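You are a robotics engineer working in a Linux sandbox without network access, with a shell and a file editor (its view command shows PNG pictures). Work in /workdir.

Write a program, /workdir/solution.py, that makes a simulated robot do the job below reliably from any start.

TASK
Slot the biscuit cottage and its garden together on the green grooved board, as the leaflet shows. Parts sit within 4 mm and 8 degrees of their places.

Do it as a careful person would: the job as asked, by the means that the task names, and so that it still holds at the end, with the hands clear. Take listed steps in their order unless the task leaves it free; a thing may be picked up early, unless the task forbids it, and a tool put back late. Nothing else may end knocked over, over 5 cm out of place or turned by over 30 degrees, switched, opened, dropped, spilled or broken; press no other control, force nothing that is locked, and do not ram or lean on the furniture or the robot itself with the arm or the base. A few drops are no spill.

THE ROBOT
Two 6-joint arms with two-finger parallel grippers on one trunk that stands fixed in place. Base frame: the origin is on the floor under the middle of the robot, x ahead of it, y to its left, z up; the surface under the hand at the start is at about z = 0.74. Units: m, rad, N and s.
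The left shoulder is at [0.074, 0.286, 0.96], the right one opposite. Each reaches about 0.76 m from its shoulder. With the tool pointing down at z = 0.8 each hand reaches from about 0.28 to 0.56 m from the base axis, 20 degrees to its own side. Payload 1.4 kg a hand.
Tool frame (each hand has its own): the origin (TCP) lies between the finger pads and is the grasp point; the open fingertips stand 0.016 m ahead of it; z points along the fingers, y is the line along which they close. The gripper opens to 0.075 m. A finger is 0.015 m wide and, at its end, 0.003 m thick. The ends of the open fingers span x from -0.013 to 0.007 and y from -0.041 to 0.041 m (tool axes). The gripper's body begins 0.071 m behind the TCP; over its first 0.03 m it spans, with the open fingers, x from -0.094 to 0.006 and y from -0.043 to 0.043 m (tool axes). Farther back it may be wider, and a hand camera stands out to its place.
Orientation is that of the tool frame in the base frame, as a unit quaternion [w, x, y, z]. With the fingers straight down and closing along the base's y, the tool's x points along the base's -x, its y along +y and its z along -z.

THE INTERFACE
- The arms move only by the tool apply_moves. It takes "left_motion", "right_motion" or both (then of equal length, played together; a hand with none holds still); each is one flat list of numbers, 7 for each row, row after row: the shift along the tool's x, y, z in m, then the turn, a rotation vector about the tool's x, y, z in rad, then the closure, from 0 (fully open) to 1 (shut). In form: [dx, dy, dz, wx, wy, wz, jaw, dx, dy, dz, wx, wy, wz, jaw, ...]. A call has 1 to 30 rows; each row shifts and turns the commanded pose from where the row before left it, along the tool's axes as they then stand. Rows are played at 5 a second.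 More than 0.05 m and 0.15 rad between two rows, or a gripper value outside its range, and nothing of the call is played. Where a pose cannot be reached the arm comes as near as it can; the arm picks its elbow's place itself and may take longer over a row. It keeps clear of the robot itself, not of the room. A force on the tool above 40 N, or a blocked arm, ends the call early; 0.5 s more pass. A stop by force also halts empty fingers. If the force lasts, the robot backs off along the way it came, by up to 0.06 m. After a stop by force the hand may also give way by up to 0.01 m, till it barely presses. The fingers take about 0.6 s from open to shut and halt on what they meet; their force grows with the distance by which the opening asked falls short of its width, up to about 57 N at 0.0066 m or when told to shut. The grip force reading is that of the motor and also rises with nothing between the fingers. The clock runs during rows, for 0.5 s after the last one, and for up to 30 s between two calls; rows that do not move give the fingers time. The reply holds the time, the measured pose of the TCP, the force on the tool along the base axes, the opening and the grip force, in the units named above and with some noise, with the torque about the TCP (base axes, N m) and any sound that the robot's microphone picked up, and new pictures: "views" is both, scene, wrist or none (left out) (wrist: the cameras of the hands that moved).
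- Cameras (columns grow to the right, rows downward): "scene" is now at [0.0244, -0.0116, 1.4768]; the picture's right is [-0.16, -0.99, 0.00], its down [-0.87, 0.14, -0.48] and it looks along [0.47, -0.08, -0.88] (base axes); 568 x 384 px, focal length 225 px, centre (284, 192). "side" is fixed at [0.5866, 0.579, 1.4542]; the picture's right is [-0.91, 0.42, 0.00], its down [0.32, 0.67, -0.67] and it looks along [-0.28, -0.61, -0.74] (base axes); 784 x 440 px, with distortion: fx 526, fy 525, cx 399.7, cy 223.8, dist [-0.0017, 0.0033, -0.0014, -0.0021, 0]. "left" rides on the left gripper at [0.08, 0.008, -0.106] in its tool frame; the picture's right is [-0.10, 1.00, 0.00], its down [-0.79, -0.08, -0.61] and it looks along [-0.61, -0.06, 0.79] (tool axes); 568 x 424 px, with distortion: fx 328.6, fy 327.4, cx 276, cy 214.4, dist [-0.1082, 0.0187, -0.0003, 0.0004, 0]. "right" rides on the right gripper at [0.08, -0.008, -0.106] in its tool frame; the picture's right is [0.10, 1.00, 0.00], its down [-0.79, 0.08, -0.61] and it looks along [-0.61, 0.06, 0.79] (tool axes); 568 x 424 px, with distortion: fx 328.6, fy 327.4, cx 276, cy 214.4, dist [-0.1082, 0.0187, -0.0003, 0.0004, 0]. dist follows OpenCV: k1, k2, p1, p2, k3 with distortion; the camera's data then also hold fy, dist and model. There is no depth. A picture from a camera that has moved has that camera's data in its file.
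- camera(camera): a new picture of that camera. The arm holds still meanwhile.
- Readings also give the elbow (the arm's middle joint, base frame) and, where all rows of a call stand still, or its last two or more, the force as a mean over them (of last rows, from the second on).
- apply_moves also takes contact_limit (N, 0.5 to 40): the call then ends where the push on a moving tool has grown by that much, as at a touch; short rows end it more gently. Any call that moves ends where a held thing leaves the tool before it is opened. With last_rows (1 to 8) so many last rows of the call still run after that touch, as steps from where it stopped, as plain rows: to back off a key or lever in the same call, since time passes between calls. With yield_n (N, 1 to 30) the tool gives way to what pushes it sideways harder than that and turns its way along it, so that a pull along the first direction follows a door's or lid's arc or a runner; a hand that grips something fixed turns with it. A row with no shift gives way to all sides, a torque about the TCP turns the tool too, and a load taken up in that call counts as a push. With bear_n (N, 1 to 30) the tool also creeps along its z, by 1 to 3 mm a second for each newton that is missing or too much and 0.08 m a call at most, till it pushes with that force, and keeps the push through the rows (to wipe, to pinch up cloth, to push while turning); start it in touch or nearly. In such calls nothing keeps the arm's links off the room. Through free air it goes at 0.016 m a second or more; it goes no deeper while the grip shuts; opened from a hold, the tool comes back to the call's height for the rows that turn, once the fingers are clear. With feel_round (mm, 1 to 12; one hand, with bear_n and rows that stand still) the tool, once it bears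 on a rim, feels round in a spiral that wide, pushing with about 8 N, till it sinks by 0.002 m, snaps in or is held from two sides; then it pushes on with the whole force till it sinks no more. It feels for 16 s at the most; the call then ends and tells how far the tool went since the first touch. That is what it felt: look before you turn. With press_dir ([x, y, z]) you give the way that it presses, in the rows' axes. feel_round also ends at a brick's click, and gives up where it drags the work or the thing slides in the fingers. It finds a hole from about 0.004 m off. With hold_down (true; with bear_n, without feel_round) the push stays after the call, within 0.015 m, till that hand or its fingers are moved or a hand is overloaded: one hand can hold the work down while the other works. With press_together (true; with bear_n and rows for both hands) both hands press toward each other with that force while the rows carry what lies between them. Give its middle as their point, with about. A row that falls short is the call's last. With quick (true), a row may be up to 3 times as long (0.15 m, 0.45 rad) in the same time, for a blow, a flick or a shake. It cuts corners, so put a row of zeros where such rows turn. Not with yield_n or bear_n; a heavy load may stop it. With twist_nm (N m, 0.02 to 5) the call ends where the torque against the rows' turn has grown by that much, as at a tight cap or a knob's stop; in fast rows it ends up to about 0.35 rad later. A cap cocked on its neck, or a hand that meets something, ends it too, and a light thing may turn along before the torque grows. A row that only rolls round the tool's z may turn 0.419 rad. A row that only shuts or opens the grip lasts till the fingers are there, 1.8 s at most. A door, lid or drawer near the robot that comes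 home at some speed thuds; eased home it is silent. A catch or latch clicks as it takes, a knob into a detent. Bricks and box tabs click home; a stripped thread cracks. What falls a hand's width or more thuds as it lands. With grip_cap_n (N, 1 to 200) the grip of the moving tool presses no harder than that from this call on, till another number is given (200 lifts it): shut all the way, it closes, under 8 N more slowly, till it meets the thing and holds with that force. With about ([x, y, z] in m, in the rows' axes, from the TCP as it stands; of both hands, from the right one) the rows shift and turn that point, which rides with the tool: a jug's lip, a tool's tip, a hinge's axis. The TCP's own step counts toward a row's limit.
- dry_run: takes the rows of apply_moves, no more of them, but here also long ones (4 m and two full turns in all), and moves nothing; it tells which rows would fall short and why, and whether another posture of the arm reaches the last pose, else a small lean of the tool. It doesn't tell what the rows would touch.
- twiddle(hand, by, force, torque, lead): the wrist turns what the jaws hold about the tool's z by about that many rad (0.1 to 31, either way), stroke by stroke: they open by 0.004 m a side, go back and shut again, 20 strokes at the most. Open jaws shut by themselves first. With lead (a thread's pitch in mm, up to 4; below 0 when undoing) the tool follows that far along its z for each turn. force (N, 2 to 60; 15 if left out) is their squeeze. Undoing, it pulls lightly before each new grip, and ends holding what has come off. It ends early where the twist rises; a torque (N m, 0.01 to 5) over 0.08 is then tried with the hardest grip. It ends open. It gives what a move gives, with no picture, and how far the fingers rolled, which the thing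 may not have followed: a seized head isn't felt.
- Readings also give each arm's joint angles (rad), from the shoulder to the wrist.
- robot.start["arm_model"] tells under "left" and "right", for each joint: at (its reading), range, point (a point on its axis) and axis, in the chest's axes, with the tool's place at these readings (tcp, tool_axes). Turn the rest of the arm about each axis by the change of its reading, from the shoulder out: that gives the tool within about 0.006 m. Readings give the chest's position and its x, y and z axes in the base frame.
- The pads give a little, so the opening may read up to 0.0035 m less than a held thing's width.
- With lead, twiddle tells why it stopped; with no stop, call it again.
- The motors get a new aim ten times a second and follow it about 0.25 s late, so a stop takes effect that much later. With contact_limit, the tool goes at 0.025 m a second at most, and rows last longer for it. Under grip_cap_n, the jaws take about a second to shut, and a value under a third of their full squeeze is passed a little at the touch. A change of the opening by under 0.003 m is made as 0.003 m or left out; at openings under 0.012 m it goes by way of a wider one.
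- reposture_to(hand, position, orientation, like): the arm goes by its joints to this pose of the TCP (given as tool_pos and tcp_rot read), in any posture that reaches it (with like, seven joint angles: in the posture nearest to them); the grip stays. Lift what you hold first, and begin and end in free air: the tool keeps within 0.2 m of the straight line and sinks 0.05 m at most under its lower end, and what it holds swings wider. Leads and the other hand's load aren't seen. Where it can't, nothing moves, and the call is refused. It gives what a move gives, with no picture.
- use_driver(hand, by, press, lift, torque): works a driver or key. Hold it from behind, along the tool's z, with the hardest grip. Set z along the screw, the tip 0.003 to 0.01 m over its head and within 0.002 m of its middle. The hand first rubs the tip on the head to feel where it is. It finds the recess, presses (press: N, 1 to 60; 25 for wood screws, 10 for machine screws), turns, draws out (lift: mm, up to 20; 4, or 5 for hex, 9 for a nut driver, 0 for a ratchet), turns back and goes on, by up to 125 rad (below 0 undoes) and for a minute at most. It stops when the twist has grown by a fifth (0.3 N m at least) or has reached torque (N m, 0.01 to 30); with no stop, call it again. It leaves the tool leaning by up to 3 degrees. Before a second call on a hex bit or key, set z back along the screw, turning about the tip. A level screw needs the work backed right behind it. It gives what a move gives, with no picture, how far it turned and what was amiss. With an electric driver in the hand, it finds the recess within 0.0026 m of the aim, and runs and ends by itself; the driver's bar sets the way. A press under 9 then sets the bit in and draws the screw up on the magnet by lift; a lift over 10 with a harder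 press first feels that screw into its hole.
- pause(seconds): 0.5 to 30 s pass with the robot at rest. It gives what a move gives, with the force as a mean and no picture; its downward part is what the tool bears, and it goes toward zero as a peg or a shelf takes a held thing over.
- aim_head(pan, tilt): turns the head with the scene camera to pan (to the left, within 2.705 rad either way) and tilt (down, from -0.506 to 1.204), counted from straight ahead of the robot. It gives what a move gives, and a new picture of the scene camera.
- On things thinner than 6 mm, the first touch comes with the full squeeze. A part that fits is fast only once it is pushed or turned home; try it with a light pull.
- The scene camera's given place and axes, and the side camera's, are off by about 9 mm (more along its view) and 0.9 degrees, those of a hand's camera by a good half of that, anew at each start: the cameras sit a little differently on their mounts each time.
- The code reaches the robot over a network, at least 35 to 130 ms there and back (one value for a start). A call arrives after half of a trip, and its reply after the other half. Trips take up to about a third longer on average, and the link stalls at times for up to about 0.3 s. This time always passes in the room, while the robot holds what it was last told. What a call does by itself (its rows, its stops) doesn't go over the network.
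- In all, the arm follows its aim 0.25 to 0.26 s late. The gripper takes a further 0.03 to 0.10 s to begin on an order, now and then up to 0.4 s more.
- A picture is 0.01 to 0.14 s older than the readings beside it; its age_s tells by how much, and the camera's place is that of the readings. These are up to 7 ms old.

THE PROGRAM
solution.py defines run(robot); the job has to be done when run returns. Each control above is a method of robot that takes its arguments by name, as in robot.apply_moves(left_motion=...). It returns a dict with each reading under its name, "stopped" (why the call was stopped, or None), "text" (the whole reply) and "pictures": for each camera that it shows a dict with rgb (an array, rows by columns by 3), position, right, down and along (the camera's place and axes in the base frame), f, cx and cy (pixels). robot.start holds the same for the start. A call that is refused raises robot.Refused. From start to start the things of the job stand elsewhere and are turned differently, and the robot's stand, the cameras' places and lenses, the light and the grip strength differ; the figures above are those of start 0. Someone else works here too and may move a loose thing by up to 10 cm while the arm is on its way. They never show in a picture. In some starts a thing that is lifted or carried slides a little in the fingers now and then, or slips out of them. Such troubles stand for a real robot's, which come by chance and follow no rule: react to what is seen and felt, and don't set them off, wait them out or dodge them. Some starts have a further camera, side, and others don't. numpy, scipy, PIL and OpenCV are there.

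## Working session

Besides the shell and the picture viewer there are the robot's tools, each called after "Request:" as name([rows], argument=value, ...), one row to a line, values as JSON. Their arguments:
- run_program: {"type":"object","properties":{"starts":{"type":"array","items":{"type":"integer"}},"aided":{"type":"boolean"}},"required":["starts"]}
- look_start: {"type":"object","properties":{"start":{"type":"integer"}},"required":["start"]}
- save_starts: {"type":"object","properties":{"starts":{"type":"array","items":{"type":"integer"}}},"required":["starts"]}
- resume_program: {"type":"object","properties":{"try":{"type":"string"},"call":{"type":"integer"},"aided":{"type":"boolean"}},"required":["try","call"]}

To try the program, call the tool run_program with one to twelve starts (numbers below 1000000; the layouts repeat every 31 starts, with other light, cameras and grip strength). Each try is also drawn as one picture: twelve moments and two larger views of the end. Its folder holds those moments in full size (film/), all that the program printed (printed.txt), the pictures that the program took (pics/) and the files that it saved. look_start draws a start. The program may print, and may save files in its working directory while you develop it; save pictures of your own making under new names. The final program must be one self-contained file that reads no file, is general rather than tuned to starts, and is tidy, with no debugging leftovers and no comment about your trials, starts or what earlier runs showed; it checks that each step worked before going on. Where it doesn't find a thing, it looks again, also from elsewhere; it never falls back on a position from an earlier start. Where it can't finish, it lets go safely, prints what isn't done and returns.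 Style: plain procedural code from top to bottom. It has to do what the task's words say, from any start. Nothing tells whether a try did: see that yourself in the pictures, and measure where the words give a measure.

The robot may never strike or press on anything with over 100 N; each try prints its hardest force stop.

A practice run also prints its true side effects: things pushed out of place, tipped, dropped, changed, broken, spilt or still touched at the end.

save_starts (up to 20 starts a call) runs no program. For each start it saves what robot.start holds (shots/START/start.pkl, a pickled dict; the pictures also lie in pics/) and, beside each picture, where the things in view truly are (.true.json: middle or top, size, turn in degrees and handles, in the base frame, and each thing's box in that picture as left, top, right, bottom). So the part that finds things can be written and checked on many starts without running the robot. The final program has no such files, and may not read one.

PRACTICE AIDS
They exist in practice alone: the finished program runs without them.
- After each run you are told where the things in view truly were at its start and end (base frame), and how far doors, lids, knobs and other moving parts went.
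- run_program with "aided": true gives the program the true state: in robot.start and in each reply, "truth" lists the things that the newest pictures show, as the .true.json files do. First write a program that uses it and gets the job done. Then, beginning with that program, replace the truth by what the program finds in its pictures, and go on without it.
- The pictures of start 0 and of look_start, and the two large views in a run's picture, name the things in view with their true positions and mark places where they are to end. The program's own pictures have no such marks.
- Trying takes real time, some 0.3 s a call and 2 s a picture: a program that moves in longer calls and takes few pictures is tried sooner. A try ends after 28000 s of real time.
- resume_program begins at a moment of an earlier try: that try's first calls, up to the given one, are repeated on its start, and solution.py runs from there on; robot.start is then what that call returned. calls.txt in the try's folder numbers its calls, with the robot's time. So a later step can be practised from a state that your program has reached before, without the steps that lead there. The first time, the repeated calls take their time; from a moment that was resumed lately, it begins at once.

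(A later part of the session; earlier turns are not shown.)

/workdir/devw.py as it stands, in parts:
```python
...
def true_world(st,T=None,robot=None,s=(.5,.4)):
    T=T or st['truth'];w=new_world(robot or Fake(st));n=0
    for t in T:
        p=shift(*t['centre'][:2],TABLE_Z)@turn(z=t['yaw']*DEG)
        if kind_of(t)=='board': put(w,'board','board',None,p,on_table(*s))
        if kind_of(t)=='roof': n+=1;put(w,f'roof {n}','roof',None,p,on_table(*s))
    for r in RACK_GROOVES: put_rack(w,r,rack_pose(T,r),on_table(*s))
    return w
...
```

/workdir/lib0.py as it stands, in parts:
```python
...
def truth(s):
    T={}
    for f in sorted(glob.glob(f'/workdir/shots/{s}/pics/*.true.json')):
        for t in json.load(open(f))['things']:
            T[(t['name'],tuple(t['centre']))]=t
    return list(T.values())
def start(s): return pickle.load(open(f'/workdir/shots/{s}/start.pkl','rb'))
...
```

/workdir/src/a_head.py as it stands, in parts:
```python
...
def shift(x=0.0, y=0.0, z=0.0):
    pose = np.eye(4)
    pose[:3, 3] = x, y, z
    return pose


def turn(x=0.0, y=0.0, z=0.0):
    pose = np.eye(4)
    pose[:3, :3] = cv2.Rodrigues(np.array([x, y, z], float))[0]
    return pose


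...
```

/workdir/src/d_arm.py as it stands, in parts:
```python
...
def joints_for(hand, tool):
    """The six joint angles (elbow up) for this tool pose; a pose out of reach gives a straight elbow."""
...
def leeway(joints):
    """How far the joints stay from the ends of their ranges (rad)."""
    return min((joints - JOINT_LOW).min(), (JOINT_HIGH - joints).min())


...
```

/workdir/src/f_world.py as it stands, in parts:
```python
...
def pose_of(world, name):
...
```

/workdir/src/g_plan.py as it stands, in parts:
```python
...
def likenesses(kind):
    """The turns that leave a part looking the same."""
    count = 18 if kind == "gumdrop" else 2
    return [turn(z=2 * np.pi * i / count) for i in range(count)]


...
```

```bash
cd /workdir && cat src/f_world.py src/g_plan.py
```

```text
# ---------------------------------------------------------------- what is where (a Kalman filter)
# Each thing has a pose in its parent's frame and six unknowns: the error of that pose. Each arm has
# twelve more: the lasting errors of its joint readings, and the play of its joints.

def spread(x, y, z, roll, pitch, yaw):
    """A covariance from uncertainties in mm and degrees."""
    return np.diag(np.square([x * MM, y * MM, z * MM, roll * DEG, pitch * DEG, yaw * DEG]))


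def on_table(shift_mm, turn_deg):
    return spread(shift_mm, shift_mm, 0.01, 0.01, 0.01, turn_deg)


JOINT_ERROR, JOINT_PLAY = 0.04, 0.0025
MOUNT_ERROR = spread(3, 4, 6, 0.35, 0.35, 0.35)
HEAD_ERROR = spread(8, 8, 10, 0.7, 0.7, 0.7)
FIT_ERROR = spread(0.15, 0.15, 0.15, 0.07, 0.07, 0.07)
GROOVE_PLAY = spread(0.8, 0.4, 0.15, 0.5, 0.15, 0.4)
GOOD_SHARE = 0.5


def reset_unknowns(world, name, cov):
    if name not in world["slots"]:
        world["slots"][name] = slice(len(world["cov"]), len(world["cov"]) + 6)
        world["cov"] = np.pad(world["cov"], (0, 6))
    slot = world["slots"][name]
    world["cov"][slot, :] = world["cov"][:, slot] = 0
    world["cov"][slot, slot] = cov


def put(world, name, kind, parent, local, cov):
    world["things"][name] = {"kind": kind, "parent": parent, "local": local}
    reset_unknowns(world, name, cov)


def loosen(world, name, cov):
    slot = world["slots"][name]
    world["cov"][slot, slot] += cov


def read_pose(reading, hand):
    w, x, y, z = reading[hand + "_tcp_rot"]
    pose = shift(*reading[hand + "_tool_pos"])
    pose[:3, :3] = Rotation.from_quat([x, y, z, w]).as_matrix()
    return pose


def joint_bias(world, hand):
    return world["bias"][hand + " error"] + world["bias"][hand + " play"]


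def true_joints(world, hand):
    return world["joints"][hand] + joint_bias(world, hand)


def take_reading(world, reading):
    """Notes where the arms are; a joint that has moved has taken up its play anew."""
    world["reading"] = reading
    for hand in HANDS:
        joints = joints_for(hand, read_pose(reading, hand))
        kept = np.exp(-np.abs(joints - world["joints"].get(hand, joints)) / 0.02)
        world["joints"][hand] = joints
        slot = world["slots"][hand + " play"]
        world["bias"][hand + " play"] *= kept
        world["cov"][slot, :] *= kept[:, None]
        world["cov"][:, slot] *= kept
        world["cov"][slot, slot] += np.diag((1 - kept ** 2) * JOINT_PLAY ** 2)


def new_world(robot):
    world = {"robot": robot, "things": {}, "slots": {}, "cov": np.zeros((0, 0)), "bias": {}, "joints": {},
             "aim": {}, "jaw": {}, "room": []}
    for hand in HANDS:
        for name, sigma in ((hand + " error", JOINT_ERROR), (hand + " play", JOINT_PLAY)):
            world["bias"][name] = np.zeros(6)
            reset_unknowns(world, name, np.eye(6) * sigma ** 2)
        world["aim"][hand], world["jaw"][hand] = read_pose(robot.start, hand), 0.0
        picture = robot.start["pictures"].get(hand) or robot.camera(camera=hand)["pictures"][hand]
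        put(world, hand + " camera", None, hand, inv(world["aim"][hand]) @ camera_pose(picture), MOUNT_ERROR)
    take_reading(world, robot.start)
    return world


def pose_of(world, name):
    if name is None:
        return np.eye(4)
    if name in HANDS:
        return links_at(name, true_joints(world, name))[-1]
    thing = world["things"][name]
    return pose_of(world, thing["parent"]) @ thing["local"]


def rates_of(world, name, frame):
    """How a thing moves, in this frame, with each of the filter's unknowns."""
    rates = np.zeros((6, len(world["cov"])))
    while name in world["things"]:
        rates[:, world["slots"][name]] = adjoint(inv(frame) @ pose_of(world, name))
        name = world["things"][name]["parent"]
    if name in HANDS:
        links = links_at(name, true_joints(world, name))
        screws = np.transpose([adjoint(inv(frame) @ link)[:, 3 + axis] for link, axis in zip(links, JOINT_AXES)])
        rates[:, world["slots"][name + " error"]] = rates[:, world["slots"][name + " play"]] = screws
    return rates


def children(world, parent):
    return [name for name, thing in world["things"].items() if thing["parent"] == parent and thing["kind"]]


def bodies_of(world, names):
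    return [{"pose": pose_of(world, name), "solids": SHAPES[world["things"][name]["kind"]]} for name in names]


def all_but(world, names):
    return [name for name, thing in world["things"].items() if thing["kind"] and name not in names]


def arm_now(world, hand):
    return arm_bodies(hand, true_joints(world, hand), world["reading"][hand + "_grip_width"] + MM)


def occluders(world, camera, names):
    """Everything but these things that may stand in the camera's way."""
    bodies = bodies_of(world, all_but(world, names))
    for hand in HANDS:
        bodies += arm_now(world, hand)[:3 if camera == hand + " camera" else None]
    return bodies


def track(world, view, name, slacks=()):
    """Matches a thing (with what stands on it) to the picture and, if it fits, learns from that.

    Each slack is a way in which the thing may have been displaced; one is taken only if it fits
    clearly better. A white rack on the white mat is known by its parts alone. Returns the share of edges that match, or None where the thing is out of sight."""
    view["pose"], frame = pose_of(world, view["camera"]), pose_of(world, name)
    group = children(world, name) + [name] * (name not in RACK_GROOVES)
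    movers, others = bodies_of(world, group), occluders(world, view["camera"], group)
    rates = rates_of(world, name, frame) - rates_of(world, view["camera"], frame)
    known = rates @ world["cov"] @ rates.T + FIT_ERROR
    best = None
    for slack in (np.zeros((6, 6)), *slacks):
        result = fit(view, movers, others, frame, known + slack)
        if result and (best is None or result["share"] > best["share"] + 0.05):
            best = dict(result, slack=slack)
        if best and best["share"] > 0.9:
            break
    if best is None or best["count"] < 12:
        return None
    if best["share"] >= GOOD_SHARE:
        loosen(world, name, best["slack"])
        prior = known + best["slack"]
        gain = world["cov"] @ rates.T @ np.linalg.inv(prior)
        world["cov"] -= gain @ (prior - best["cov"]) @ gain.T
        change = gain @ best["six"]
        for key, slot in world["slots"].items():
            if key in world["bias"]:
                world["bias"][key] += change[slot]
            elif key in world["things"]:
                world["things"][key]["local"] = world["things"][key]["local"] @ from_six(change[slot])
    return best["share"]


def put_rack(world, rack, pose, cov):
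    put(world, rack, rack, None, pose, cov)
    for number, (kind, x, y, heading) in enumerate(RACK_GROOVES[rack]):
        put(world, f"{kind} {number + 1}", kind, rack, spot(x, y, RACK_TOP, heading), GROOVE_PLAY)


# ---------------------------------------------------------------- keeping clear

ARM_PADS = np.concatenate([np.full(len(solid["skin"]), solid["pad"])
                           for body in arm_bodies("left", np.zeros(6), 0) for solid in body["solids"]])
UP = np.array([0.0, 0.0, 1.0])
FAR = 0.04


def other(hand):
    return HANDS[1 - HANDS.index(hand)]


def mark_room(world):
    """Boxes to keep out of: table, the robot's own plate, side wall, the neighbouring kit, the leaflet."""
    house, garden = pose_of(world, "house rack")[:2, 3], pose_of(world, "garden rack")[:2, 3]
    back = max(skin_of(bodies_of(world, ["board", "house rack", "garden rack"]))[:, 0]) + 0.015
    world["room"] = np.array(
        [[(-1, -1, 0), (2, 1, TABLE_Z - 0.008)], [(-1, -0.45, 0.797), (0.166, 0.45, 0.853)],
         [(-1, -2, 0), (2, garden[1] - 0.22, 2)], [(0.15, house[1] + 0.11, 0), (2, 1, TABLE_Z + 0.02)],
         [(house[0] - 0.09, house[1] + 0.14, 0), (2, 1, 0.9)]]
        + [[(back + 0.4 * height, garden[1], 0), (2, 1, TABLE_Z + height + 0.06)] for height in np.arange(0, 0.25, 0.03)])


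def surroundings(world, hand, without=()):
    """What this hand has to keep clear of."""
    names = all_but(world, [*without, *children(world, hand)])
    return {"things": cKDTree(skin_of(bodies_of(world, names)), balanced_tree=False), "room": world["room"],
            "arm": cKDTree(skin_of(arm_now(world, other(hand))))}


def gap(around, points, pads=0.0):
    """The least distance of these points from the surroundings, up to FAR."""
    away = np.minimum(around["things"].query(points, distance_upper_bound=FAR + 0.02)[0],
                      around["arm"].query(points, distance_upper_bound=FAR + 0.04)[0] - 0.02)
    for low, high in around["room"]:
        if (points.min(0) < high + FAR).all() and (points.max(0) > low - FAR).all():
            away = np.minimum(away, np.linalg.norm(points - np.clip(points, low, high), axis=1))
    return min((away - pads).min(), FAR)


def arm_gap(around, hand, joints, opening):
    return gap(around, skin_of(arm_bodies(hand, joints, opening)), ARM_PADS)


def free_play(world, hand, joints):
    return leeway(joints - joint_bias(world, hand))


def strain(world, hand, tool):
    """The cost of a tool pose near the arm's limits; infinite beyond them."""
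    joints = joints_for(hand, tool) - joint_bias(world, hand)
    if leeway(joints) < 0.04:
        return np.inf
    return 6 * max(0.0, 0.16 - leeway(joints)) + 2 * max(0.0, 1.0 - joints[2])


# ---------------------------------------------------------------- choosing a grip

# x and z (mm) of spots where the fingers may pinch a biscuit's faces, and what each costs.
FACE_GRIPS = {
    "wall": [(0, 50, 0), (18, 50, 0.1), (47, 48, 0.6)],
    "gable": [(0, 86, 0), (22, 76, 0.2), (45, 55, 0.7)],
    "cleft tree": [(11, 58, 0), (19, 42, 0.2)],
    "pointed tree": [(17, 47, 0.2), (22, 32, 0.4), (0, 88, 0.8)],
    "toadstool": [(0, 39, 0)], "frog": [(0, 42, 0)], "gate": [(0, 37, 0)],
    "fence": [(0, 30, 0), (17, 30, 0.2)],
}
# Height and width (mm) where they may close on two edges instead, and what that costs.
EDGE_GRIPS = {
    "wall": [(55, 60.8, 1.5)], "gable": [(110, 7.6, 0.6)], "cleft tree": [(58, 43, 0.7), (36, 58, 0.8)],
    "pointed tree": [(58, 43, 0.4), (36, 58, 0.6)], "toadstool": [(25, 44, 1.0)], "frog": [(38, 42, 0.7)],
    "gate": [(27, 44, 0.4)], "fence": [(25, 68, 0.9)],
}
# How far above its place (mm) a part first meets what takes it.
ENTRY = {"gable": 60, "pointed tree": 72, "roof": 13, "gumdrop": 17}
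SQUEEZE = {"gumdrop": 5}


def grips_for(kind):
    """The ways to hold a part: the tool's pose in the part's frame, the width held, the cost."""
    grips = []
    for lean in np.arange(-70, 71, 7) * DEG:
        tool = turn(y=lean) @ DOWN
        across = turn(z=90 * DEG) @ tool
        cost = 0.8 * lean ** 2
        for x, z, extra in FACE_GRIPS.get(kind, []):
            grips += [(spot(side * x, 0, z, 0) @ tool, 8, cost + extra, True) for side in (-1, 1)[not x:]]
        for z, width, extra in EDGE_GRIPS.get(kind, []):
            grips.append((spot(0, 0, z, 0) @ across @ shift(z=-6 * MM), width, cost + extra, False))
        tip = shift(z=-FINGERTIP)
        dip = 6.5 * abs(np.sin(lean))
        if kind == "roof" and abs(lean) < 50 * DEG:
            grips += [(spot(x, 0, 0.5 + dip, 0) @ tool @ tip, 58, 2 * cost + abs(x) / 40, False) for x in (-14, 0, 14)]
        if kind == "gumdrop":
            grips.append((spot(0, 0, 2.5 + dip / 2, 0) @ tool @ tip @ shift(z=-4 * MM * abs(lean)), 24, cost, False))
    return [{"tool": tool, "width": width * MM, "cost": cost, "face": face} for tool, width, cost, face in grips]


def likenesses(kind):
    """The turns that leave a part looking the same."""
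    count = 18 if kind == "gumdrop" else 2
    return [turn(z=2 * np.pi * i / count) for i in range(count)]


def opening_for(grip, spare):
    """The fingers' opening with this much to spare on either side, as far as there is room for it."""
    return min(grip["width"] + 2 * (min(spare, 3 * MM) if 0.06 < grip["width"] < 0.062 else spare), FULL_OPENING)


def stations(world, hand, grip, kind, poses, height):
    """For each likeness of each of these poses of a part: the cost of holding it there, if it can be."""
    found = []
    for key, pose in poses.items():
        for likeness in likenesses(kind):
            tools = [pose @ shift(z=z) @ likeness @ grip["tool"] for z in (0, height)]
            cost = strain(world, hand, tools[0])
            cost = max(cost, strain(world, hand, tools[1])) if np.isfinite(cost) else cost
            if np.isfinite(cost):
                found.append({"key": key, "likeness": likeness, "tools": tools, "cost": cost})
    return sorted(found, key=lambda station: station["cost"])


def best_station(around, hand, found, opening, budget):
    """The cheapest of these stations once the room round the hand is counted in."""
    best = None
    for station in found:
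        if station["cost"] >= budget:
            break
        room = min(arm_gap(around[station["key"]], hand, joints_for(hand, tool), opening) for tool in station["tools"])
        cost = station["cost"] + (max(0.0, 8 * MM - room) / (5 * MM)) ** 2
        if room > 1.5 * MM and cost < budget:
            best, budget = dict(station, cost=cost), cost
    return best


def plan_move(world, name, targets, barred=()):
    """The best hand and grip for taking this part to one of the targets (poses by key); None if there is none."""
    kind = world["things"][name]["kind"]
    options = []
    for hand in HANDS:
        for number, grip in enumerate(grips_for(kind)):
            picks = (hand, number) not in barred and stations(world, hand, grip, kind, {name: pose_of(world, name)}, 0.018)
            places = picks and stations(world, hand, grip, kind, targets, (ENTRY.get(kind, RAIL) + 10) * MM)
            if places:
                options.append((grip["cost"] + picks[0]["cost"] + places[0]["cost"], hand, number, grip, picks, places))
    around = {hand: dict(surroundings(world, hand, [name]), arm=cKDTree([(9, 9, 9)])) for hand in HANDS}
    best = {"cost": np.inf}
    for least, hand, number, grip, picks, places in sorted(options, key=lambda option: option[0]):
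        if least >= best["cost"]:
            break
        budget = best["cost"] - grip["cost"]
        pick = best_station({name: around[hand]}, hand, picks, opening_for(grip, 8 * MM), budget - places[0]["cost"])
        place = pick and best_station(dict.fromkeys(targets, around[hand]), hand, places, opening_for(grip, 4 * MM),
                                      budget - pick["cost"])
        if place:
            best = {"cost": grip["cost"] + pick["cost"] + place["cost"], "hand": hand, "grip": grip, "number": number,
                    "pick": pick["likeness"], "key": place["key"], "place": place["likeness"]}
    return best if "hand" in best else None
```

```bash
cd /workdir && cat core.py devw.py plantest.py lib0.py; cat solution.py | head -150
```

```text
import glob
for _f in sorted(glob.glob('/workdir/src/*.py')): exec(compile(open(_f).read(),_f,'exec'))
np.set_printoptions(suppress=True,linewidth=200)
def draw(view,movers,others,res=None,z=3,crop=None,flip=True):
    im=cv2.resize(view['rgb'].clip(0,255).astype('u1')[...,::-1],None,fx=z,fy=z,interpolation=cv2.INTER_CUBIC)
    e=visible_edges(view,movers,others)
    if e is not None:
        px=project(view,e['points']); f,c=find_edges(view,e,px,2.5); m=((f-px)*e['across']).sum(1)
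        for p,a,cc,mm in zip(px,e['across'],c,m):
            t=np.array([a[1],-a[0]])*.7; col=(255,0,0) if cc>.2 and abs(mm)<1.1 else (255,0,255)
            cv2.line(im,tuple((((p-t+.5)*z-.5)*16).astype(int)),tuple((((p+t+.5)*z-.5)*16).astype(int)),col,1,cv2.LINE_AA,4)
    if flip: im=im[::-1,::-1]
    if crop is not None: im=im[crop[1]*z:crop[3]*z,crop[0]*z:crop[2]*z]
    return im
def toolpose(r,h):
    T=np.eye(4);q=r[h+'_tcp_rot'];T[:3,:3]=Rotation.from_quat([*q[1:],q[0]]).as_matrix();T[:3,3]=r[h+'_tool_pos'];return T

def plot(series,w=300,h=300,lim=None):
    im=np.full((h,w,3),255,'u1');a=np.concatenate(series);lo,hi=lim or (a.min(),a.max())
    for g in range(int(np.ceil(lo/5))*5,int(hi)+1,5): y=int(h-1-(g-lo)/(hi-lo)*(h-1));cv2.line(im,(0,y),(w,y),(220,220,220));cv2.putText(im,str(g),(0,y),0,.35,(0,0,0))
    for s,c in zip(series,((0,0,0),(255,0,0),(0,0,255),(0,160,0))):
        P=np.c_[np.linspace(15,w-5,len(s)),h-1-(s-lo)/(hi-lo)*(h-1)].astype(int);cv2.polylines(im,[P],False,c,1,cv2.LINE_AA)
        for p in P: cv2.circle(im,tuple(p),2,c,-1)
    return im

def hs(l):
    H=max(i.shape[0] for i in l); return np.hstack([np.pad(i,((0,H-i.shape[0]),(0,0),(0,0))) for i in l])
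def vs(l):
    W=max(i.shape[1] for i in l); return np.vstack([np.pad(i,((0,0),(0,W-i.shape[1]),(0,0))) for i in l])
from core import *
from lib0 import start,truth
import pickle
def kind_of(t): return t['name'].replace(' biscuit','').replace('grooved ','')
def rack_pose(T,rack):
    ks={k for k,*_ in RACK_GROOVES[rack]};P=[t for t in T if kind_of(t) in ks]
    yaw=np.median([t['yaw'] for t in P]);R=turn(z=yaw*DEG)
    u=[t for t in P if sum(k==kind_of(t) for k,*_ in RACK_GROOVES[rack])==sum(kind_of(q)==kind_of(t) for q in P)]
    c=np.mean([t['centre'] for t in u],0);m=np.mean([(x,y,0) for k,x,y,_ in RACK_GROOVES[rack] if k in map(kind_of,u)],0)*MM
    return shift(*(c-carry(R,m))[:2],TABLE_Z)@R
class Fake:
    def __init__(s,st): s.start=st
def true_world(st,T=None,robot=None,s=(.5,.4)):
    T=T or st['truth'];w=new_world(robot or Fake(st));n=0
    for t in T:
        p=shift(*t['centre'][:2],TABLE_Z)@turn(z=t['yaw']*DEG)
        if kind_of(t)=='board': put(w,'board','board',None,p,on_table(*s))
        if kind_of(t)=='roof': n+=1;put(w,f'roof {n}','roof',None,p,on_table(*s))
    for r in RACK_GROOVES: put_rack(w,r,rack_pose(T,r),on_table(*s))
    return w
def view_of(w,r,c):
    v=make_view(r['pictures'][c]);v['camera']=c+' camera'
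    if c not in HANDS and v['camera'] not in w['things']: put(w,v['camera'],None,None,v['pose'],HEAD_ERROR)
    v['pose']=pose_of(w,v['camera']);return v
def show(w,v,names=None,z=2,**k):
    v['pose']=pose_of(w,v['camera']);names=names or all_but(w,[])
    return draw(v,bodies_of(w,names),occluders(w,v['camera'],names),z=z,flip=v['camera'].split()[0] in HANDS,**k)
from devw import *
import time,sys
from multiprocessing import Pool
def one(s):
    st=start(s);w=true_world(st,truth(s));mark_room(w);rng=np.random.default_rng(s)
    for h in HANDS: w['bias'][h+' error']=rng.normal(0,.025,6)*(s>=0)
    g=pose_of(w,'garden rack')[:3,3]
    for i,(dx,dy) in enumerate(((-.17,.03),(.05,-.14))): put(w,f'gumdrop {i+1}','gumdrop',None,shift(max(g[0]+dx,.22),g[1]+dy,.74),on_table(1,1))
    out=[];t0=time.time()
    for kind in ORDER:
        free=dict(enumerate(PLACES[kind]))
        names=sorted([n for n,t in w['things'].items() if t['kind']==kind],key=lambda n:pose_of(w,n)[0,3]*(-1 if kind=='roof' else 1))
        for n in names:
            B=pose_of(w,'board');p=plan_move(w,n,{k:B@v for k,v in free.items()})
            k=p['key'] if p else list(free)[0]
            put(w,n,kind,'board',free.pop(k),GROOVE_PLAY)
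            if p:
                T=p['grip']['tool'];lean=np.degrees(np.arctan2(T[2,0],-T[2,2]))
                out.append('%s%s%s%+03d %.1f'%(kind[:2],p['hand'][0].upper(),'f' if p['grip']['face'] else 'e',round(lean),p['cost']))
            else: out.append('%s ****** '%kind[:2]+' ')
    b=pose_of(w,'board')
    return '%2d %.2f %4d '%(s,b[0,3],np.degrees(np.arctan2(b[1,0],b[0,0])))+'|'.join(out)+' %ds'%(time.time()-t0)
if __name__=='__main__':
    for l in Pool(2).imap(one,range(31)): print(l)
import json,glob,pickle,numpy as np
def truth(s):
    T={}
    for f in sorted(glob.glob(f'/workdir/shots/{s}/pics/*.true.json')):
        for t in json.load(open(f))['things']:
            T[(t['name'],tuple(t['centre']))]=t
    return list(T.values())
def start(s): return pickle.load(open(f'/workdir/shots/{s}/start.pkl','rb'))
import cv2
def ray(p,u,v):
    K=np.array([[p['f'],0,p['cx']],[0,p.get('fy',p['f']),p['cy']],[0,0,1]])
    d=np.array(p.get('dist',np.zeros(5)),float)
    x,y=cv2.undistortPoints(np.array([[[u,v]]],float),K,d)[0,0]
    return x*np.array(p['right'])+y*np.array(p['down'])+np.array(p['along'])
def onz(p,u,v,z):
    r=ray(p,u,v); o=np.array(p['position']); return o+r*(z-o[2])/r[2]
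def loadpic(path):
    p=json.load(open(path[:-4]+'.json')); p['rgb']=cv2.imread(path)[...,::-1].copy()
    for k in ('position','right','down','along'): p[k]=np.array(p[k])
    return p
def tri(obs):
    A=np.zeros((3,3));b=np.zeros(3)
    for p,u,v in obs:
        r=ray(p,u,v);r/=np.linalg.norm(r);M=np.eye(3)-np.outer(r,r);A+=M;b+=M@p['position']
    return np.linalg.solve(A,b)
import sys; sys.path.insert(0,'/workdir')
from dev3 import *
def run(robot):
    sys.stdout=open('dev.txt','w',buffering=1)
    d=Cal(robot); go=d.go
    park={'left':shift(.25,.36,1.0)@DOWN,'right':shift(.25,-.33,1.0)@DOWN}
    for h in HANDS: go(h,park[h],joint=True)
    h='left'; d.calibrate(h,4)
    T=shift(d.x[24]+.03,d.x[25],.86)@turn(y=-10*DEG)@DOWN
    q0=joints_for(h,T)[0]; go(h,T,joint=True)
    seq=list(range(0,8))+list(range(8,-8,-1))+list(range(-8,9))
    for k in seq:
        r=go(h,links_at(h,q0+k*.002*np.array([1,1,1,1.5,1.5,1.5]))[-1],hold=1,views='wrist',quiet=True); r['tag']='tri'; r['x']=d.x.copy()
    rng=np.random.default_rng(0)
    for n in range(12):
        G=shift(*rng.uniform(-.02,.02,3))@T
        go(h,shift(z=.03)@G,quiet=True); r=go(h,G,quiet=True); r['tag']='first'; r['goal']=G
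        if n%2:
            q=joints_for(h,G)[0]; path=[G]+[links_at(h,q+a*np.array([1,1,-1,1,1,1]))[-1] for a in np.repeat([.014,-.012,.01,-.008,.006,-.004,.002,0],1)]
            robot.apply_moves(left_motion=sum([[*map(float,to_six(inv(a)@b)),d.jaw[h]] for a,b in zip(path,path[1:])],[]))
            r=go(h,G,quiet=True); r['tag']='dither'; r['goal']=G
        for i in range(5):
            r=go(h,d.cmd[h]@inv(toolpose(r,h))@G,quiet=True); r['tag']='it'; r['goal']=G
        for i in range(4):
            G=shift(z=-.004)@G
            r=go(h,shift(z=-.004)@d.cmd[h],quiet=True); r['tag']='down'; r['goal']=G
    d.save()
```

View /workdir/start0/pics/000_side.png

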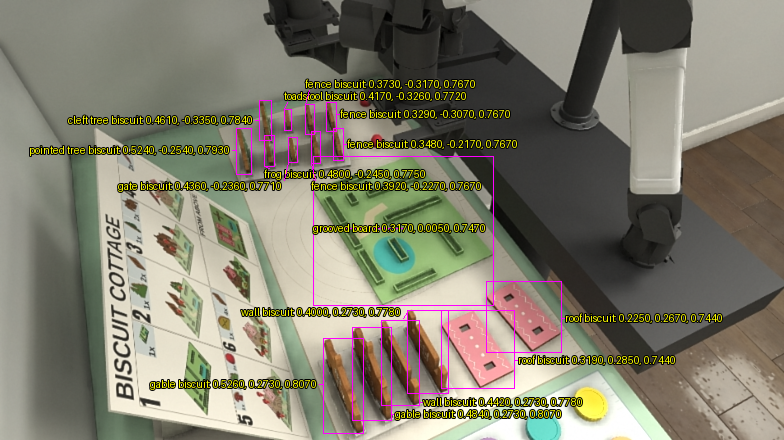

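```bash
cd /workdir && cat dev3.py dev2.py devlib.py; ls runs; ls runs/008_start28 | head -20; python -c "
from lib0 import *
for t in truth(0): print(t)
st=start(0); print(st.keys()); print(st['arm_model']['left'])
"; cat start0/pics/000_scene.json
```

```text
from dev2 import *
from boardfit import grip
class Cal(Dev):
    """dev: Kalman calibration against the board, for aided measuring runs"""
    def __init__(s,robot):
        Dev.__init__(s,robot)
        b=[t for t in robot.start['truth'] if t['name'].startswith('groo')][0]
        s.x=np.r_[np.zeros(24),b['centre'][:2],b['yaw']*DEG]
        s.P=np.diag(np.r_[([.045]*6+[.003,.004,.006,.005,.005,.005])*2,.0004,.0004,.005]**2)
    def tool(s,h,T,x=None,j=0):
        x=s.x if x is None else x; o=12*HANDS.index(h)
        return links_at(h,joints_for(h,T)[0]+x[o:o+6]+j)[-1]
    def toread(s,h,T):
        o=12*HANDS.index(h); return links_at(h,joints_for(h,T)[0]-s.x[o:o+6])[-1]
    def cam(s,h,r,x=None,j=0):
        x=s.x if x is None else x; o=12*HANDS.index(h);T=toolpose(r,h)
        return s.tool(h,T,x,j)@inv(T)@make_view({**r['pictures'][h],'rgb':np.zeros((4,4,3))})['pose']@from_six(x[o+6:o+12])
    def board(s,x): return shift(x[24],x[25],.74)@turn(z=x[26])
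    def look(s,h,r):
        v=make_view(r['pictures'][h]);C=s.cam(h,r);v['pose']=C;B=s.board(s.x)
        f=lambda x,j=0:to_six(inv(s.cam(h,r,x,j))@s.board(x)@inv(B)@C)
        H=np.stack([f(s.x+d)/1e-5 for d in np.eye(27)*1e-5],1);J=np.stack([f(s.x,d)/1e-5 for d in np.eye(6)*1e-5],1)
        S=H@s.P@H.T+J@J.T*.003**2+np.diag([.0003]*3+[.001]*3)**2
        G=[dict(g,pose=s.tool(h,toolpose(r,h))@inv(toolpose(r,h))@g['pose']) for g in grip(r,h)]
        F=fit(v,[dict(pose=B,solids=BOARD)],G,C,np.sqrt(np.diag(S))*1.5,slide=40,spans=(30,20,12,8,4,2.5,2))
        if F['share']>.55:
            K=s.P@H.T@np.linalg.inv(S);s.x=s.x+K@F['six'];s.P=s.P-K@H@s.P
        print(h,round(F['share'],2),(F['six']*1e3).round(1))
    def to(s,h,T,n=0,**k):
        G=s.toread(h,T);v=k.pop('views','none');r=s.go(h,G,quiet=True,views='none' if n else v,**k)
        for i in range(n):
            e=G[:3,3]-toolpose(r,h)[:3,3]
            r=s.go(h,shift(*e)@s.cmd[h],quiet=True,views=v if i==n-1 else 'none')
        r['x']=s.x.copy()
        return r
    def calibrate(s,h,N=7):
        rng=np.random.default_rng(1);c=s.x[24:26];n=0
        while n<N:
            T=shift(c[0]+rng.uniform(-.1,.06),c[1]+rng.uniform(-.09,.09),rng.uniform(.87,.92))@turn(z=rng.uniform(-2.5,2.5))@turn(rng.uniform(-.3,.3),rng.uniform(-.4,.4))@DOWN
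            cam=T@shift(.08,0,-.106); ax=T[:3,:3]@[-.45,0,.89]; hit=cam[:3,3]+ax*(.745-cam[2,3])/ax[2]
            if joints_for(h,T)[1]<.1 or np.linalg.norm(hit[:2]-c[:2])>.07: continue
            s.look(h,s.go(h,T,joint=True,hold=1,views='wrist',quiet=True,jaw=[0,.5,.25,.75][n%4])); n+=1
    def shot(s,h,tag):
        r=dict(s.robot.camera(camera=h)); r={**s.last,**r,'tag':tag,'hand':h,'x':s.x.copy()}; s.log.append(r); return r
from core_old import *
import pickle
class Dev:
    def __init__(s,robot):
        s.robot=robot; s.log=[dict(robot.start)]; s.jaw={'left':0,'right':0}; s.last=robot.start
        s.cmd={h:toolpose(robot.start,h) for h in HANDS}
    def go(s,h,T,jaw=None,hold=0,step=.035,joint=False,quiet=False,**k):
        T0=s.cmd[h]
        if jaw is None: jaw=s.jaw[h]
        s.jaw[h]=jaw
        q0,q1=joints_for(h,T0)[0],joints_for(h,T)[0]
        if joints_for(h,T)[1]<0: print('UNREACHABLE',h,T[:3,3],joints_for(h,T))
        six=to_six(inv(T0)@T)
        n=int(max(1,np.ceil(np.linalg.norm(six[:3])/step),np.ceil(np.linalg.norm(six[3:])/.14)))
        while True:
            path=[T0]+[links_at(h,q0+(q1-q0)*i/n)[-1] if joint and i<n else T0@from_six(six*i/n) for i in range(1,n+1)]
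            rows=[to_six(inv(a)@b) for a,b in zip(path,path[1:])]
            if max(np.linalg.norm(r[:3]) for r in rows)<.045 and max(np.linalg.norm(r[3:]) for r in rows)<.145: break
            n+=1
        rows=[[*map(float,r),jaw] for r in rows]+[[0,0,0,0,0,0,jaw]]*hold
        while len(rows)>30:
            s.robot.apply_moves(**{h+'_motion':sum(rows[:30],[])}); rows=rows[30:]
        r=s.robot.apply_moves(**{h+'_motion':sum(rows,[])},**k)
        s.cmd[h]=T; M=toolpose(r,h)
        extra=[l for l in r['text'].split('\n') if ':' not in l[:22] and 'allow a turn' not in l or 'sound' in l]
        if not quiet: print(h,'cmd',T[:3,3].round(4),'err',((M[:3,3]-T[:3,3])*1000).round(1),(to_six(M@inv(T))[3:]/DEG).round(2),r['stopped'],r[h+'_force'],r[h+'_grip_width'],r['t'],extra)
        r=dict(r,cmd=T,hand=h)
        if r['stopped'] or 'out of reach' in r['text']: s.cmd[h]=M
        s.log.append(r); s.last=r
        return r
    def save(s): pickle.dump(s.log,open('log.pkl','wb'))
import numpy as np, os, sys, pickle, json
from scipy.spatial.transform import Rotation as Rot
def quat(q): return Rot.from_quat([q[1],q[2],q[3],q[0]]).as_matrix()
DOWN=np.diag([-1.,1,-1])
def pitch(a,yaw=0,roll=0): return Rot.from_euler('z',yaw,degrees=True).as_matrix()@Rot.from_euler('y',-a,degrees=True).as_matrix()@DOWN@Rot.from_euler('z',roll,degrees=True).as_matrix()
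class Dev:
    def __init__(s,robot):
        s.robot=robot; s.log=[robot.start]; s.jaw={'left':0,'right':0}
        s.cmd={h:[np.array(robot.start[h+'_tool_pos']),quat(robot.start[h+'_tcp_rot'])] for h in ('left','right')}
    def go(s,h,p,R=None,jaw=None,hold=0,step=.03,**k):
        p0,R0=s.cmd[h]; p=np.array(p,float)
        if R is None: R=R0
        if jaw is None: jaw=s.jaw[h]
        s.jaw[h]=jaw
        w=Rot.from_matrix(R0.T@R).as_rotvec()
        n=int(max(1,np.ceil(np.linalg.norm(p-p0)/step),np.ceil(np.linalg.norm(w)/.14)))
        rows=[];Rk=R0
        for i in range(n):
            rows+=[*(Rk.T@(p-p0)/n),*(w/n),jaw]; Rk=Rk@Rot.from_rotvec(w/n).as_matrix()
        rows+=[0,0,0,0,0,0,jaw]*hold
        r=s.robot.apply_moves(**{h+'_motion':[float(x) for x in rows]},**k)
        s.cmd[h]=[p,R]
        print(h,'cmd',p.round(4),'err',((r[h+'_tool_pos']-p)*1000).round(1),np.degrees(Rot.from_matrix(quat(r[h+'_tcp_rot'])@R.T).as_rotvec()).round(2),r['stopped'],r[h+'_force'],r[h+'_grip_width'],r['t'])
        s.log.append(r)
        return r
    def save(s): pickle.dump(s.log,open('log.pkl','wb'))
002_start1
004_start3
005_start3
006_start5
007_start15
007_start22
007_start5
008_start28
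009_start22
009_start5
calls.txt
dev.txt
film
film.png
log.pkl
pics
printed.txt
solution.py
{'name': 'grooved board', 'centre': [0.317, 0.005, 0.747], 'size': [0.29, 0.215, 0.014], 'yaw': 93.0, 'tilt': 0, 'foot_top_z': [0.74, 0.754], 'box': [313, 156, 493, 305]}
{'name': 'wall biscuit', 'centre': [0.442, 0.273, 0.778], 'size': [0.108, 0.008, 0.06], 'yaw': -90.0, 'tilt': 0, 'foot_top_z': [0.748, 0.808], 'box': [381, 320, 419, 405]}
{'name': 'wall biscuit', 'centre': [0.4, 0.273, 0.778], 'size': [0.108, 0.008, 0.06], 'yaw': -90.0, 'tilt': 0, 'foot_top_z': [0.748, 0.808], 'box': [407, 310, 448, 393]}
{'name': 'gable biscuit', 'centre': [0.526, 0.273, 0.807], 'size': [0.112, 0.008, 0.118], 'yaw': -90.0, 'tilt': 0, 'foot_top_z': [0.748, 0.866], 'box': [323, 338, 363, 433]}
{'name': 'gable biscuit', 'centre': [0.484, 0.273, 0.807], 'size': [0.112, 0.008, 0.118], 'yaw': -90.0, 'tilt': 0, 'foot_top_z': [0.748, 0.866], 'box': [352, 327, 391, 420]}
{'name': 'cleft tree biscuit', 'centre': [0.461, -0.335, 0.784], 'size': [0.072, 0.008, 0.072], 'yaw': -102.0, 'tilt': 0, 'foot_top_z': [0.748, 0.82], 'box': [259, 100, 271, 140]}
{'name': 'pointed tree biscuit', 'centre': [0.524, -0.254, 0.793], 'size': [0.072, 0.008, 0.09], 'yaw': -102.0, 'tilt': 0, 'foot_top_z': [0.748, 0.838], 'box': [236, 128, 251, 174]}
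{'name': 'frog biscuit', 'centre': [0.48, -0.245, 0.775], 'size': [0.054, 0.008, 0.054], 'yaw': -102.0, 'tilt': 0, 'foot_top_z': [0.748, 0.802], 'box': [264, 135, 274, 166]}
{'name': 'toadstool biscuit', 'centre': [0.417, -0.326, 0.772], 'size': [0.044, 0.008, 0.048], 'yaw': -102.0, 'tilt': 0, 'foot_top_z': [0.748, 0.796], 'box': [284, 109, 291, 130]}
{'name': 'fence biscuit', 'centre': [0.373, -0.317, 0.767], 'size': [0.068, 0.008, 0.038], 'yaw': -102.0, 'tilt': 0, 'foot_top_z': [0.748, 0.786], 'box': [305, 104, 314, 134]}
{'name': 'fence biscuit', 'centre': [0.392, -0.227, 0.767], 'size': [0.068, 0.008, 0.038], 'yaw': -102.0, 'tilt': 0, 'foot_top_z': [0.748, 0.786], 'box': [311, 131, 320, 163]}
{'name': 'fence biscuit', 'centre': [0.329, -0.307, 0.767], 'size': [0.068, 0.008, 0.038], 'yaw': -102.0, 'tilt': 0, 'foot_top_z': [0.748, 0.786], 'box': [326, 102, 336, 131]}
{'name': 'fence biscuit', 'centre': [0.348, -0.217, 0.767], 'size': [0.068, 0.008, 0.038], 'yaw': -102.0, 'tilt': 0, 'foot_top_z': [0.748, 0.786], 'box': [333, 128, 343, 160]}
{'name': 'gate biscuit', 'centre': [0.436, -0.236, 0.771], 'size': [0.044, 0.008, 0.046], 'yaw': -102.0, 'tilt': 0, 'foot_top_z': [0.748, 0.794], 'box': [288, 137, 297, 162]}
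{'name': 'roof biscuit', 'centre': [0.319, 0.285, 0.744], 'size': [0.112, 0.008, 0.058], 'yaw': -89.0, 'tilt': 90, 'foot_top_z': [0.74, 0.748], 'box': [441, 310, 514, 388]}
{'name': 'roof biscuit', 'centre': [0.225, 0.267, 0.744], 'size': [0.112, 0.008, 0.058], 'yaw': -84.0, 'tilt': 90, 'foot_top_z': [0.74, 0.748], 'box': [486, 281, 561, 352]}
dict_keys(['stopped', 'text', 't', 'left_tool_pos', 'left_tcp_rot', 'left_force', 'left_wrist_torque', 'left_grip_width', 'left_gripper_force', 'left_joint angles', 'left_elbow', 'right_tool_pos', 'right_tcp_rot', 'right_force', 'right_wrist_torque', 'right_grip_width', 'right_gripper_force', 'right_joint angles', 'right_elbow', 'chest position', 'chest axes', 'head pan, tilt', 'pictures', 'arm_model'])
{'at': [0.7929, 0.34366, 0.0, 1.51948, 1.2706, 1.56382, 0.78941], 'range': [[-2.58309, 3.01942], [-1.53589, 2.05949], [0.0, 0.0], [0.03491, 3.05433], [-1.53589, 1.53589], [0.03491, 3.10669], [-2.05949, 2.05949]], 'point': [[0.06, 0.3, -0.0409], [0.074, 0.2857, 0.0], [0.074, 0.2857, 0.0], [0.1365, 0.2224, 0.2486], [0.3133, 0.0429, 0.2354], [0.3414, 0.0144, 0.1617], [0.3137, 0.0422, 0.1261]], 'axis': [[0.0, 0.0, -1.0], [0.7123, 0.7018, 0.0], [0.0, 0.0, 0.0], [0.7123, 0.7018, 0.0], [0.7123, 0.7018, 0.0], [0.7018, -0.7123, 0.0078], [-0.0006, 0.0104, 0.9999]], 'slides': [False, False, False, False, False, False, False], 'tcp': [0.2698, 0.0409, -0.0049], 'tool_axes': [[-1.0, 0.0034, -0.0006], [0.0034, 0.9999, -0.0104], [0.0006, -0.0104, -0.9999]]}
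{"position": [0.0244, -0.0116, 1.4768], "right": [-0.162, -0.9868, 0.0], "down": [-0.8652, 0.1421, -0.4808], "along": [0.4745, -0.0779, -0.8768], "f": 224.7, "cx": 284.0, "cy": 192.0, "age_s": 0.11}
```

```bash
cd /workdir && cat > t.py <<'E'
from devw import *
for s in range(31):
    w=true_world(start(s),truth(s));B=pose_of(w,'board');o='%2d b %.2f %5.2f %4d |'%(s,B[0,3],B[1,3],np.degrees(np.arctan2(B[1,0],B[0,0])))
    for n in ('roof 1','roof 2'):
        p=pose_of(w,n);o+=' %.3f %.2f %4d'%(p[0,3],p[1,3],np.degrees(np.arctan2(p[1,0],p[0,0])))
    for P in PLACES['roof']:
        P=B@P;o+=' || %.2f %5.2f'%(P[0,3],P[1,3])
        for h in HANDS:
            best=(-9,0,0)
            for lean in range(-56,57,7):
              for L in likenesses('roof'):
                T=[P@shift(z=z)@L@turn(y=lean*DEG)@DOWN@shift(z=-.013) for z in (0,.018)]
                l=min(leeway(joints_for(h,t)) for t in T)
                j=joints_for(h,T[1]);k=np.argmin(np.minimum(j-JOINT_LOW,JOINT_HIGH-j))
                if l>best[0]: best=(l,lean,k)
            o+=' %s %5.2f %3d j%d'%(h[0],*best)
    print(o)
E
OMP_NUM_THREADS=1 python t.py
```

```text
 0 b 0.32  0.01   93 | 0.319 0.28  -89 0.225 0.27  -84 || 0.28 -0.01 l  0.99   7 j2 r  0.54 -49 j3 || 0.29 -0.08 l  0.24  56 j3 r  0.93   7 j4
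 1 b 0.42  0.03    5 | 0.359 0.24  -85 0.263 0.27  -91 || 0.41  0.06 l  0.45 -56 j4 r  0.45 -56 j4 || 0.34  0.05 l  1.00   0 j4 r  1.09  -7 j4
 2 b 0.42 -0.01  -94 | 0.366 0.22 -100 0.252 0.25  -93 || 0.46 -0.01 l  0.58 -49 j4 r  1.21 -21 j2 || 0.47  0.06 l  1.10 -21 j4 r  0.16 -56 j2
 3 b 0.36 -0.01  -13 | 0.324 0.28  -83 0.216 0.29  -85 || 0.36  0.03 l  0.36  56 j3 r  0.68 -35 j3 || 0.29  0.04 l  0.91  14 j4 r  1.01 -21 j4
 4 b 0.52 -0.01  -91 | 0.469 0.24  -83 0.377 0.21  -92 || 0.55  0.00 l  0.59 -56 j4 r  1.28 -42 j2 || 0.55  0.07 l  1.23 -35 j4 r -0.21 -56 j2
 5 b 0.37 -0.01  -86 | 0.309 0.23  -99 0.223 0.23  -87 || 0.41  0.01 l  0.54 -49 j4 r  1.13 -14 j4 || 0.40  0.08 l  1.04  -7 j4 r  0.47 -56 j4
 6 b 0.39 -0.08   95 | 0.412 0.22  -83 0.319 0.24  -89 || 0.35 -0.09 l  1.13   0 j4 r  0.71 -35 j4 || 0.36 -0.16 l -0.21 -56 j2 r  0.94  -7 j4
 7 b 0.47 -0.03  -86 | 0.414 0.27  -81 0.322 0.20  -81 || 0.50 -0.02 l  0.49 -56 j4 r  1.21 -28 j4 || 0.50  0.05 l  1.19 -21 j4 r  0.54 -56 j4
 8 b 0.49 -0.14  -90 | 0.463 0.12  -92 0.379 0.17  -85 || 0.53 -0.13 l -0.21 -56 j2 r  1.11 -35 j2 || 0.53 -0.06 l  1.23 -42 j5 r  0.63 -49 j4
 9 b 0.45  0.02    7 | 0.421 0.22  -95 0.318 0.26  -77 || 0.44  0.05 l  0.45 -56 j4 r  0.06  49 j5 || 0.37  0.04 l  1.01   0 j4 r  1.15  -7 j4
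10 b 0.49 -0.01  -84 | 0.420 0.29 -113 0.322 0.19  -90 || 0.53  0.00 l  0.51 -56 j4 r  1.24 -42 j2 || 0.52  0.07 l  1.23 -28 j2 r  0.37 -56 j2
11 b 0.51 -0.05  -96 | 0.419 0.20  -75 0.312 0.12  -78 || 0.54 -0.04 l  0.55 -56 j2 r  1.26 -35 j2 || 0.55  0.03 l  1.28 -42 j2 r -0.21 -56 j2
12 b 0.38 -0.04 -169 | 0.359 0.23  -82 0.256 0.21  -82 || 0.40 -0.07 l  1.18 -28 j2 r  0.99   7 j2 || 0.47 -0.06 l  0.51 -56 j4 r -0.40 -56 j3
13 b 0.46 -0.05  -98 | 0.420 0.22  -74 0.330 0.20  -91 || 0.50 -0.05 l  0.58 -56 j4 r  1.23 -21 j4 || 0.51  0.02 l  1.23 -35 j2 r  0.25 -56 j2
14 b 0.46 -0.05  -98 | 0.406 0.20  -96 0.307 0.19  -83 || 0.49 -0.05 l  0.58 -56 j4 r  1.24 -21 j4 || 0.50  0.02 l  1.21 -35 j2 r  0.27 -56 j2
15 b 0.37 -0.05  -88 | 0.316 0.24 -100 0.227 0.23  -87 || 0.41 -0.04 l  0.45 -56 j4 r  1.09 -14 j2 || 0.40  0.03 l  1.07  -7 j4 r  0.55 -49 j4
16 b 0.47  0.01  -89 | 0.416 0.26  -89 0.318 0.26  -87 || 0.51  0.02 l  0.59 -49 j4 r  1.26 -35 j2 || 0.51  0.09 l  1.18 -28 j4 r -0.21 -56 j2
17 b 0.48  0.00  -92 | 0.474 0.27  -89 0.363 0.29  -74 || 0.52  0.01 l  0.61 -49 j4 r  1.28 -35 j2 || 0.52  0.08 l  1.14 -28 j4 r -0.21 -56 j2
18 b 0.52  0.04    4 | 0.460 0.28  -81 0.371 0.24  -97 || 0.51  0.07 l  0.19  56 j3 r -0.21 -56 j2 || 0.44  0.07 l  1.09   0 j4 r  1.16 -14 j2
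19 b 0.42 -0.05  171 | 0.365 0.26  -88 0.265 0.23  -88 || 0.43 -0.08 l  1.13 -14 j5 r  1.06   0 j4 || 0.50 -0.10 l -0.21 -56 j2 r  0.19 -56 j3
20 b 0.45 -0.05  -91 | 0.367 0.19  -90 0.266 0.09  -88 || 0.49 -0.04 l  0.52 -56 j4 r  1.18 -28 j2 || 0.49  0.03 l  1.21 -28 j2 r  0.50 -56 j4
21 b 0.38 -0.07  -95 | 0.308 0.20  -87 0.213 0.20  -86 || 0.42 -0.06 l  0.55 -49 j4 r  1.06  -7 j4 || 0.42  0.01 l  1.11 -21 j2 r  0.51 -49 j3
22 b 0.41 -0.03  -88 | 0.316 0.27  -87 0.226 0.19  -77 || 0.44 -0.01 l  0.55 -49 j4 r  1.16 -21 j2 || 0.44  0.06 l  1.10 -14 j4 r  0.48 -56 j4
23 b 0.46 -0.06  100 | 0.354 0.20  -91 0.257 0.23  -85 || 0.43 -0.07 l  1.11  -7 j2 r  0.74 -35 j4 || 0.44 -0.14 l -0.21 -56 j2 r  0.96 -21 j4
24 b 0.39 -0.02   -4 | 0.359 0.26  -89 0.263 0.25  -81 || 0.38  0.02 l  0.45 -56 j4 r  0.54 -49 j4 || 0.31  0.02 l  0.98   0 j2 r  1.02  -7 j4
25 b 0.44 -0.09  178 | 0.407 0.15  -85 0.319 0.16  -87 || 0.45 -0.13 l  1.16 -35 j5 r  1.05   7 j4 || 0.52 -0.13 l -0.21 -56 j2 r -0.29  56 j3
26 b 0.41  0.00 -163 | 0.365 0.24  -93 0.286 0.23  -91 || 0.43 -0.03 l  1.16 -21 j4 r  1.01   7 j5 || 0.50 -0.01 l  0.51 -56 j4 r -0.41  56 j3
27 b 0.41 -0.08    3 | 0.375 0.15  -92 0.257 0.11  -94 || 0.40 -0.04 l  0.55 -49 j4 r  0.41 -56 j3 || 0.33 -0.05 l  1.10 -14 j4 r  0.96   7 j4
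28 b 0.34 -0.11  -94 | 0.312 0.14  -92 0.213 0.15  -88 || 0.38 -0.10 l  0.45 -56 j4 r  0.97   0 j4 || 0.38 -0.03 l  1.15 -14 j2 r  0.54 -49 j4
29 b 0.49 -0.00  -89 | 0.412 0.26  -87 0.321 0.14  -79 || 0.52  0.01 l  0.55 -56 j4 r  1.27 -35 j2 || 0.52  0.08 l  1.18 -28 j4 r -0.21 -56 j2
30 b 0.48 -0.06  -91 | 0.455 0.20  -86 0.369 0.17  -85 || 0.51 -0.05 l  0.36 -56 j2 r  1.22 -28 j4 || 0.52  0.02 l  1.23 -28 j2 r  0.53 -56 j4
```

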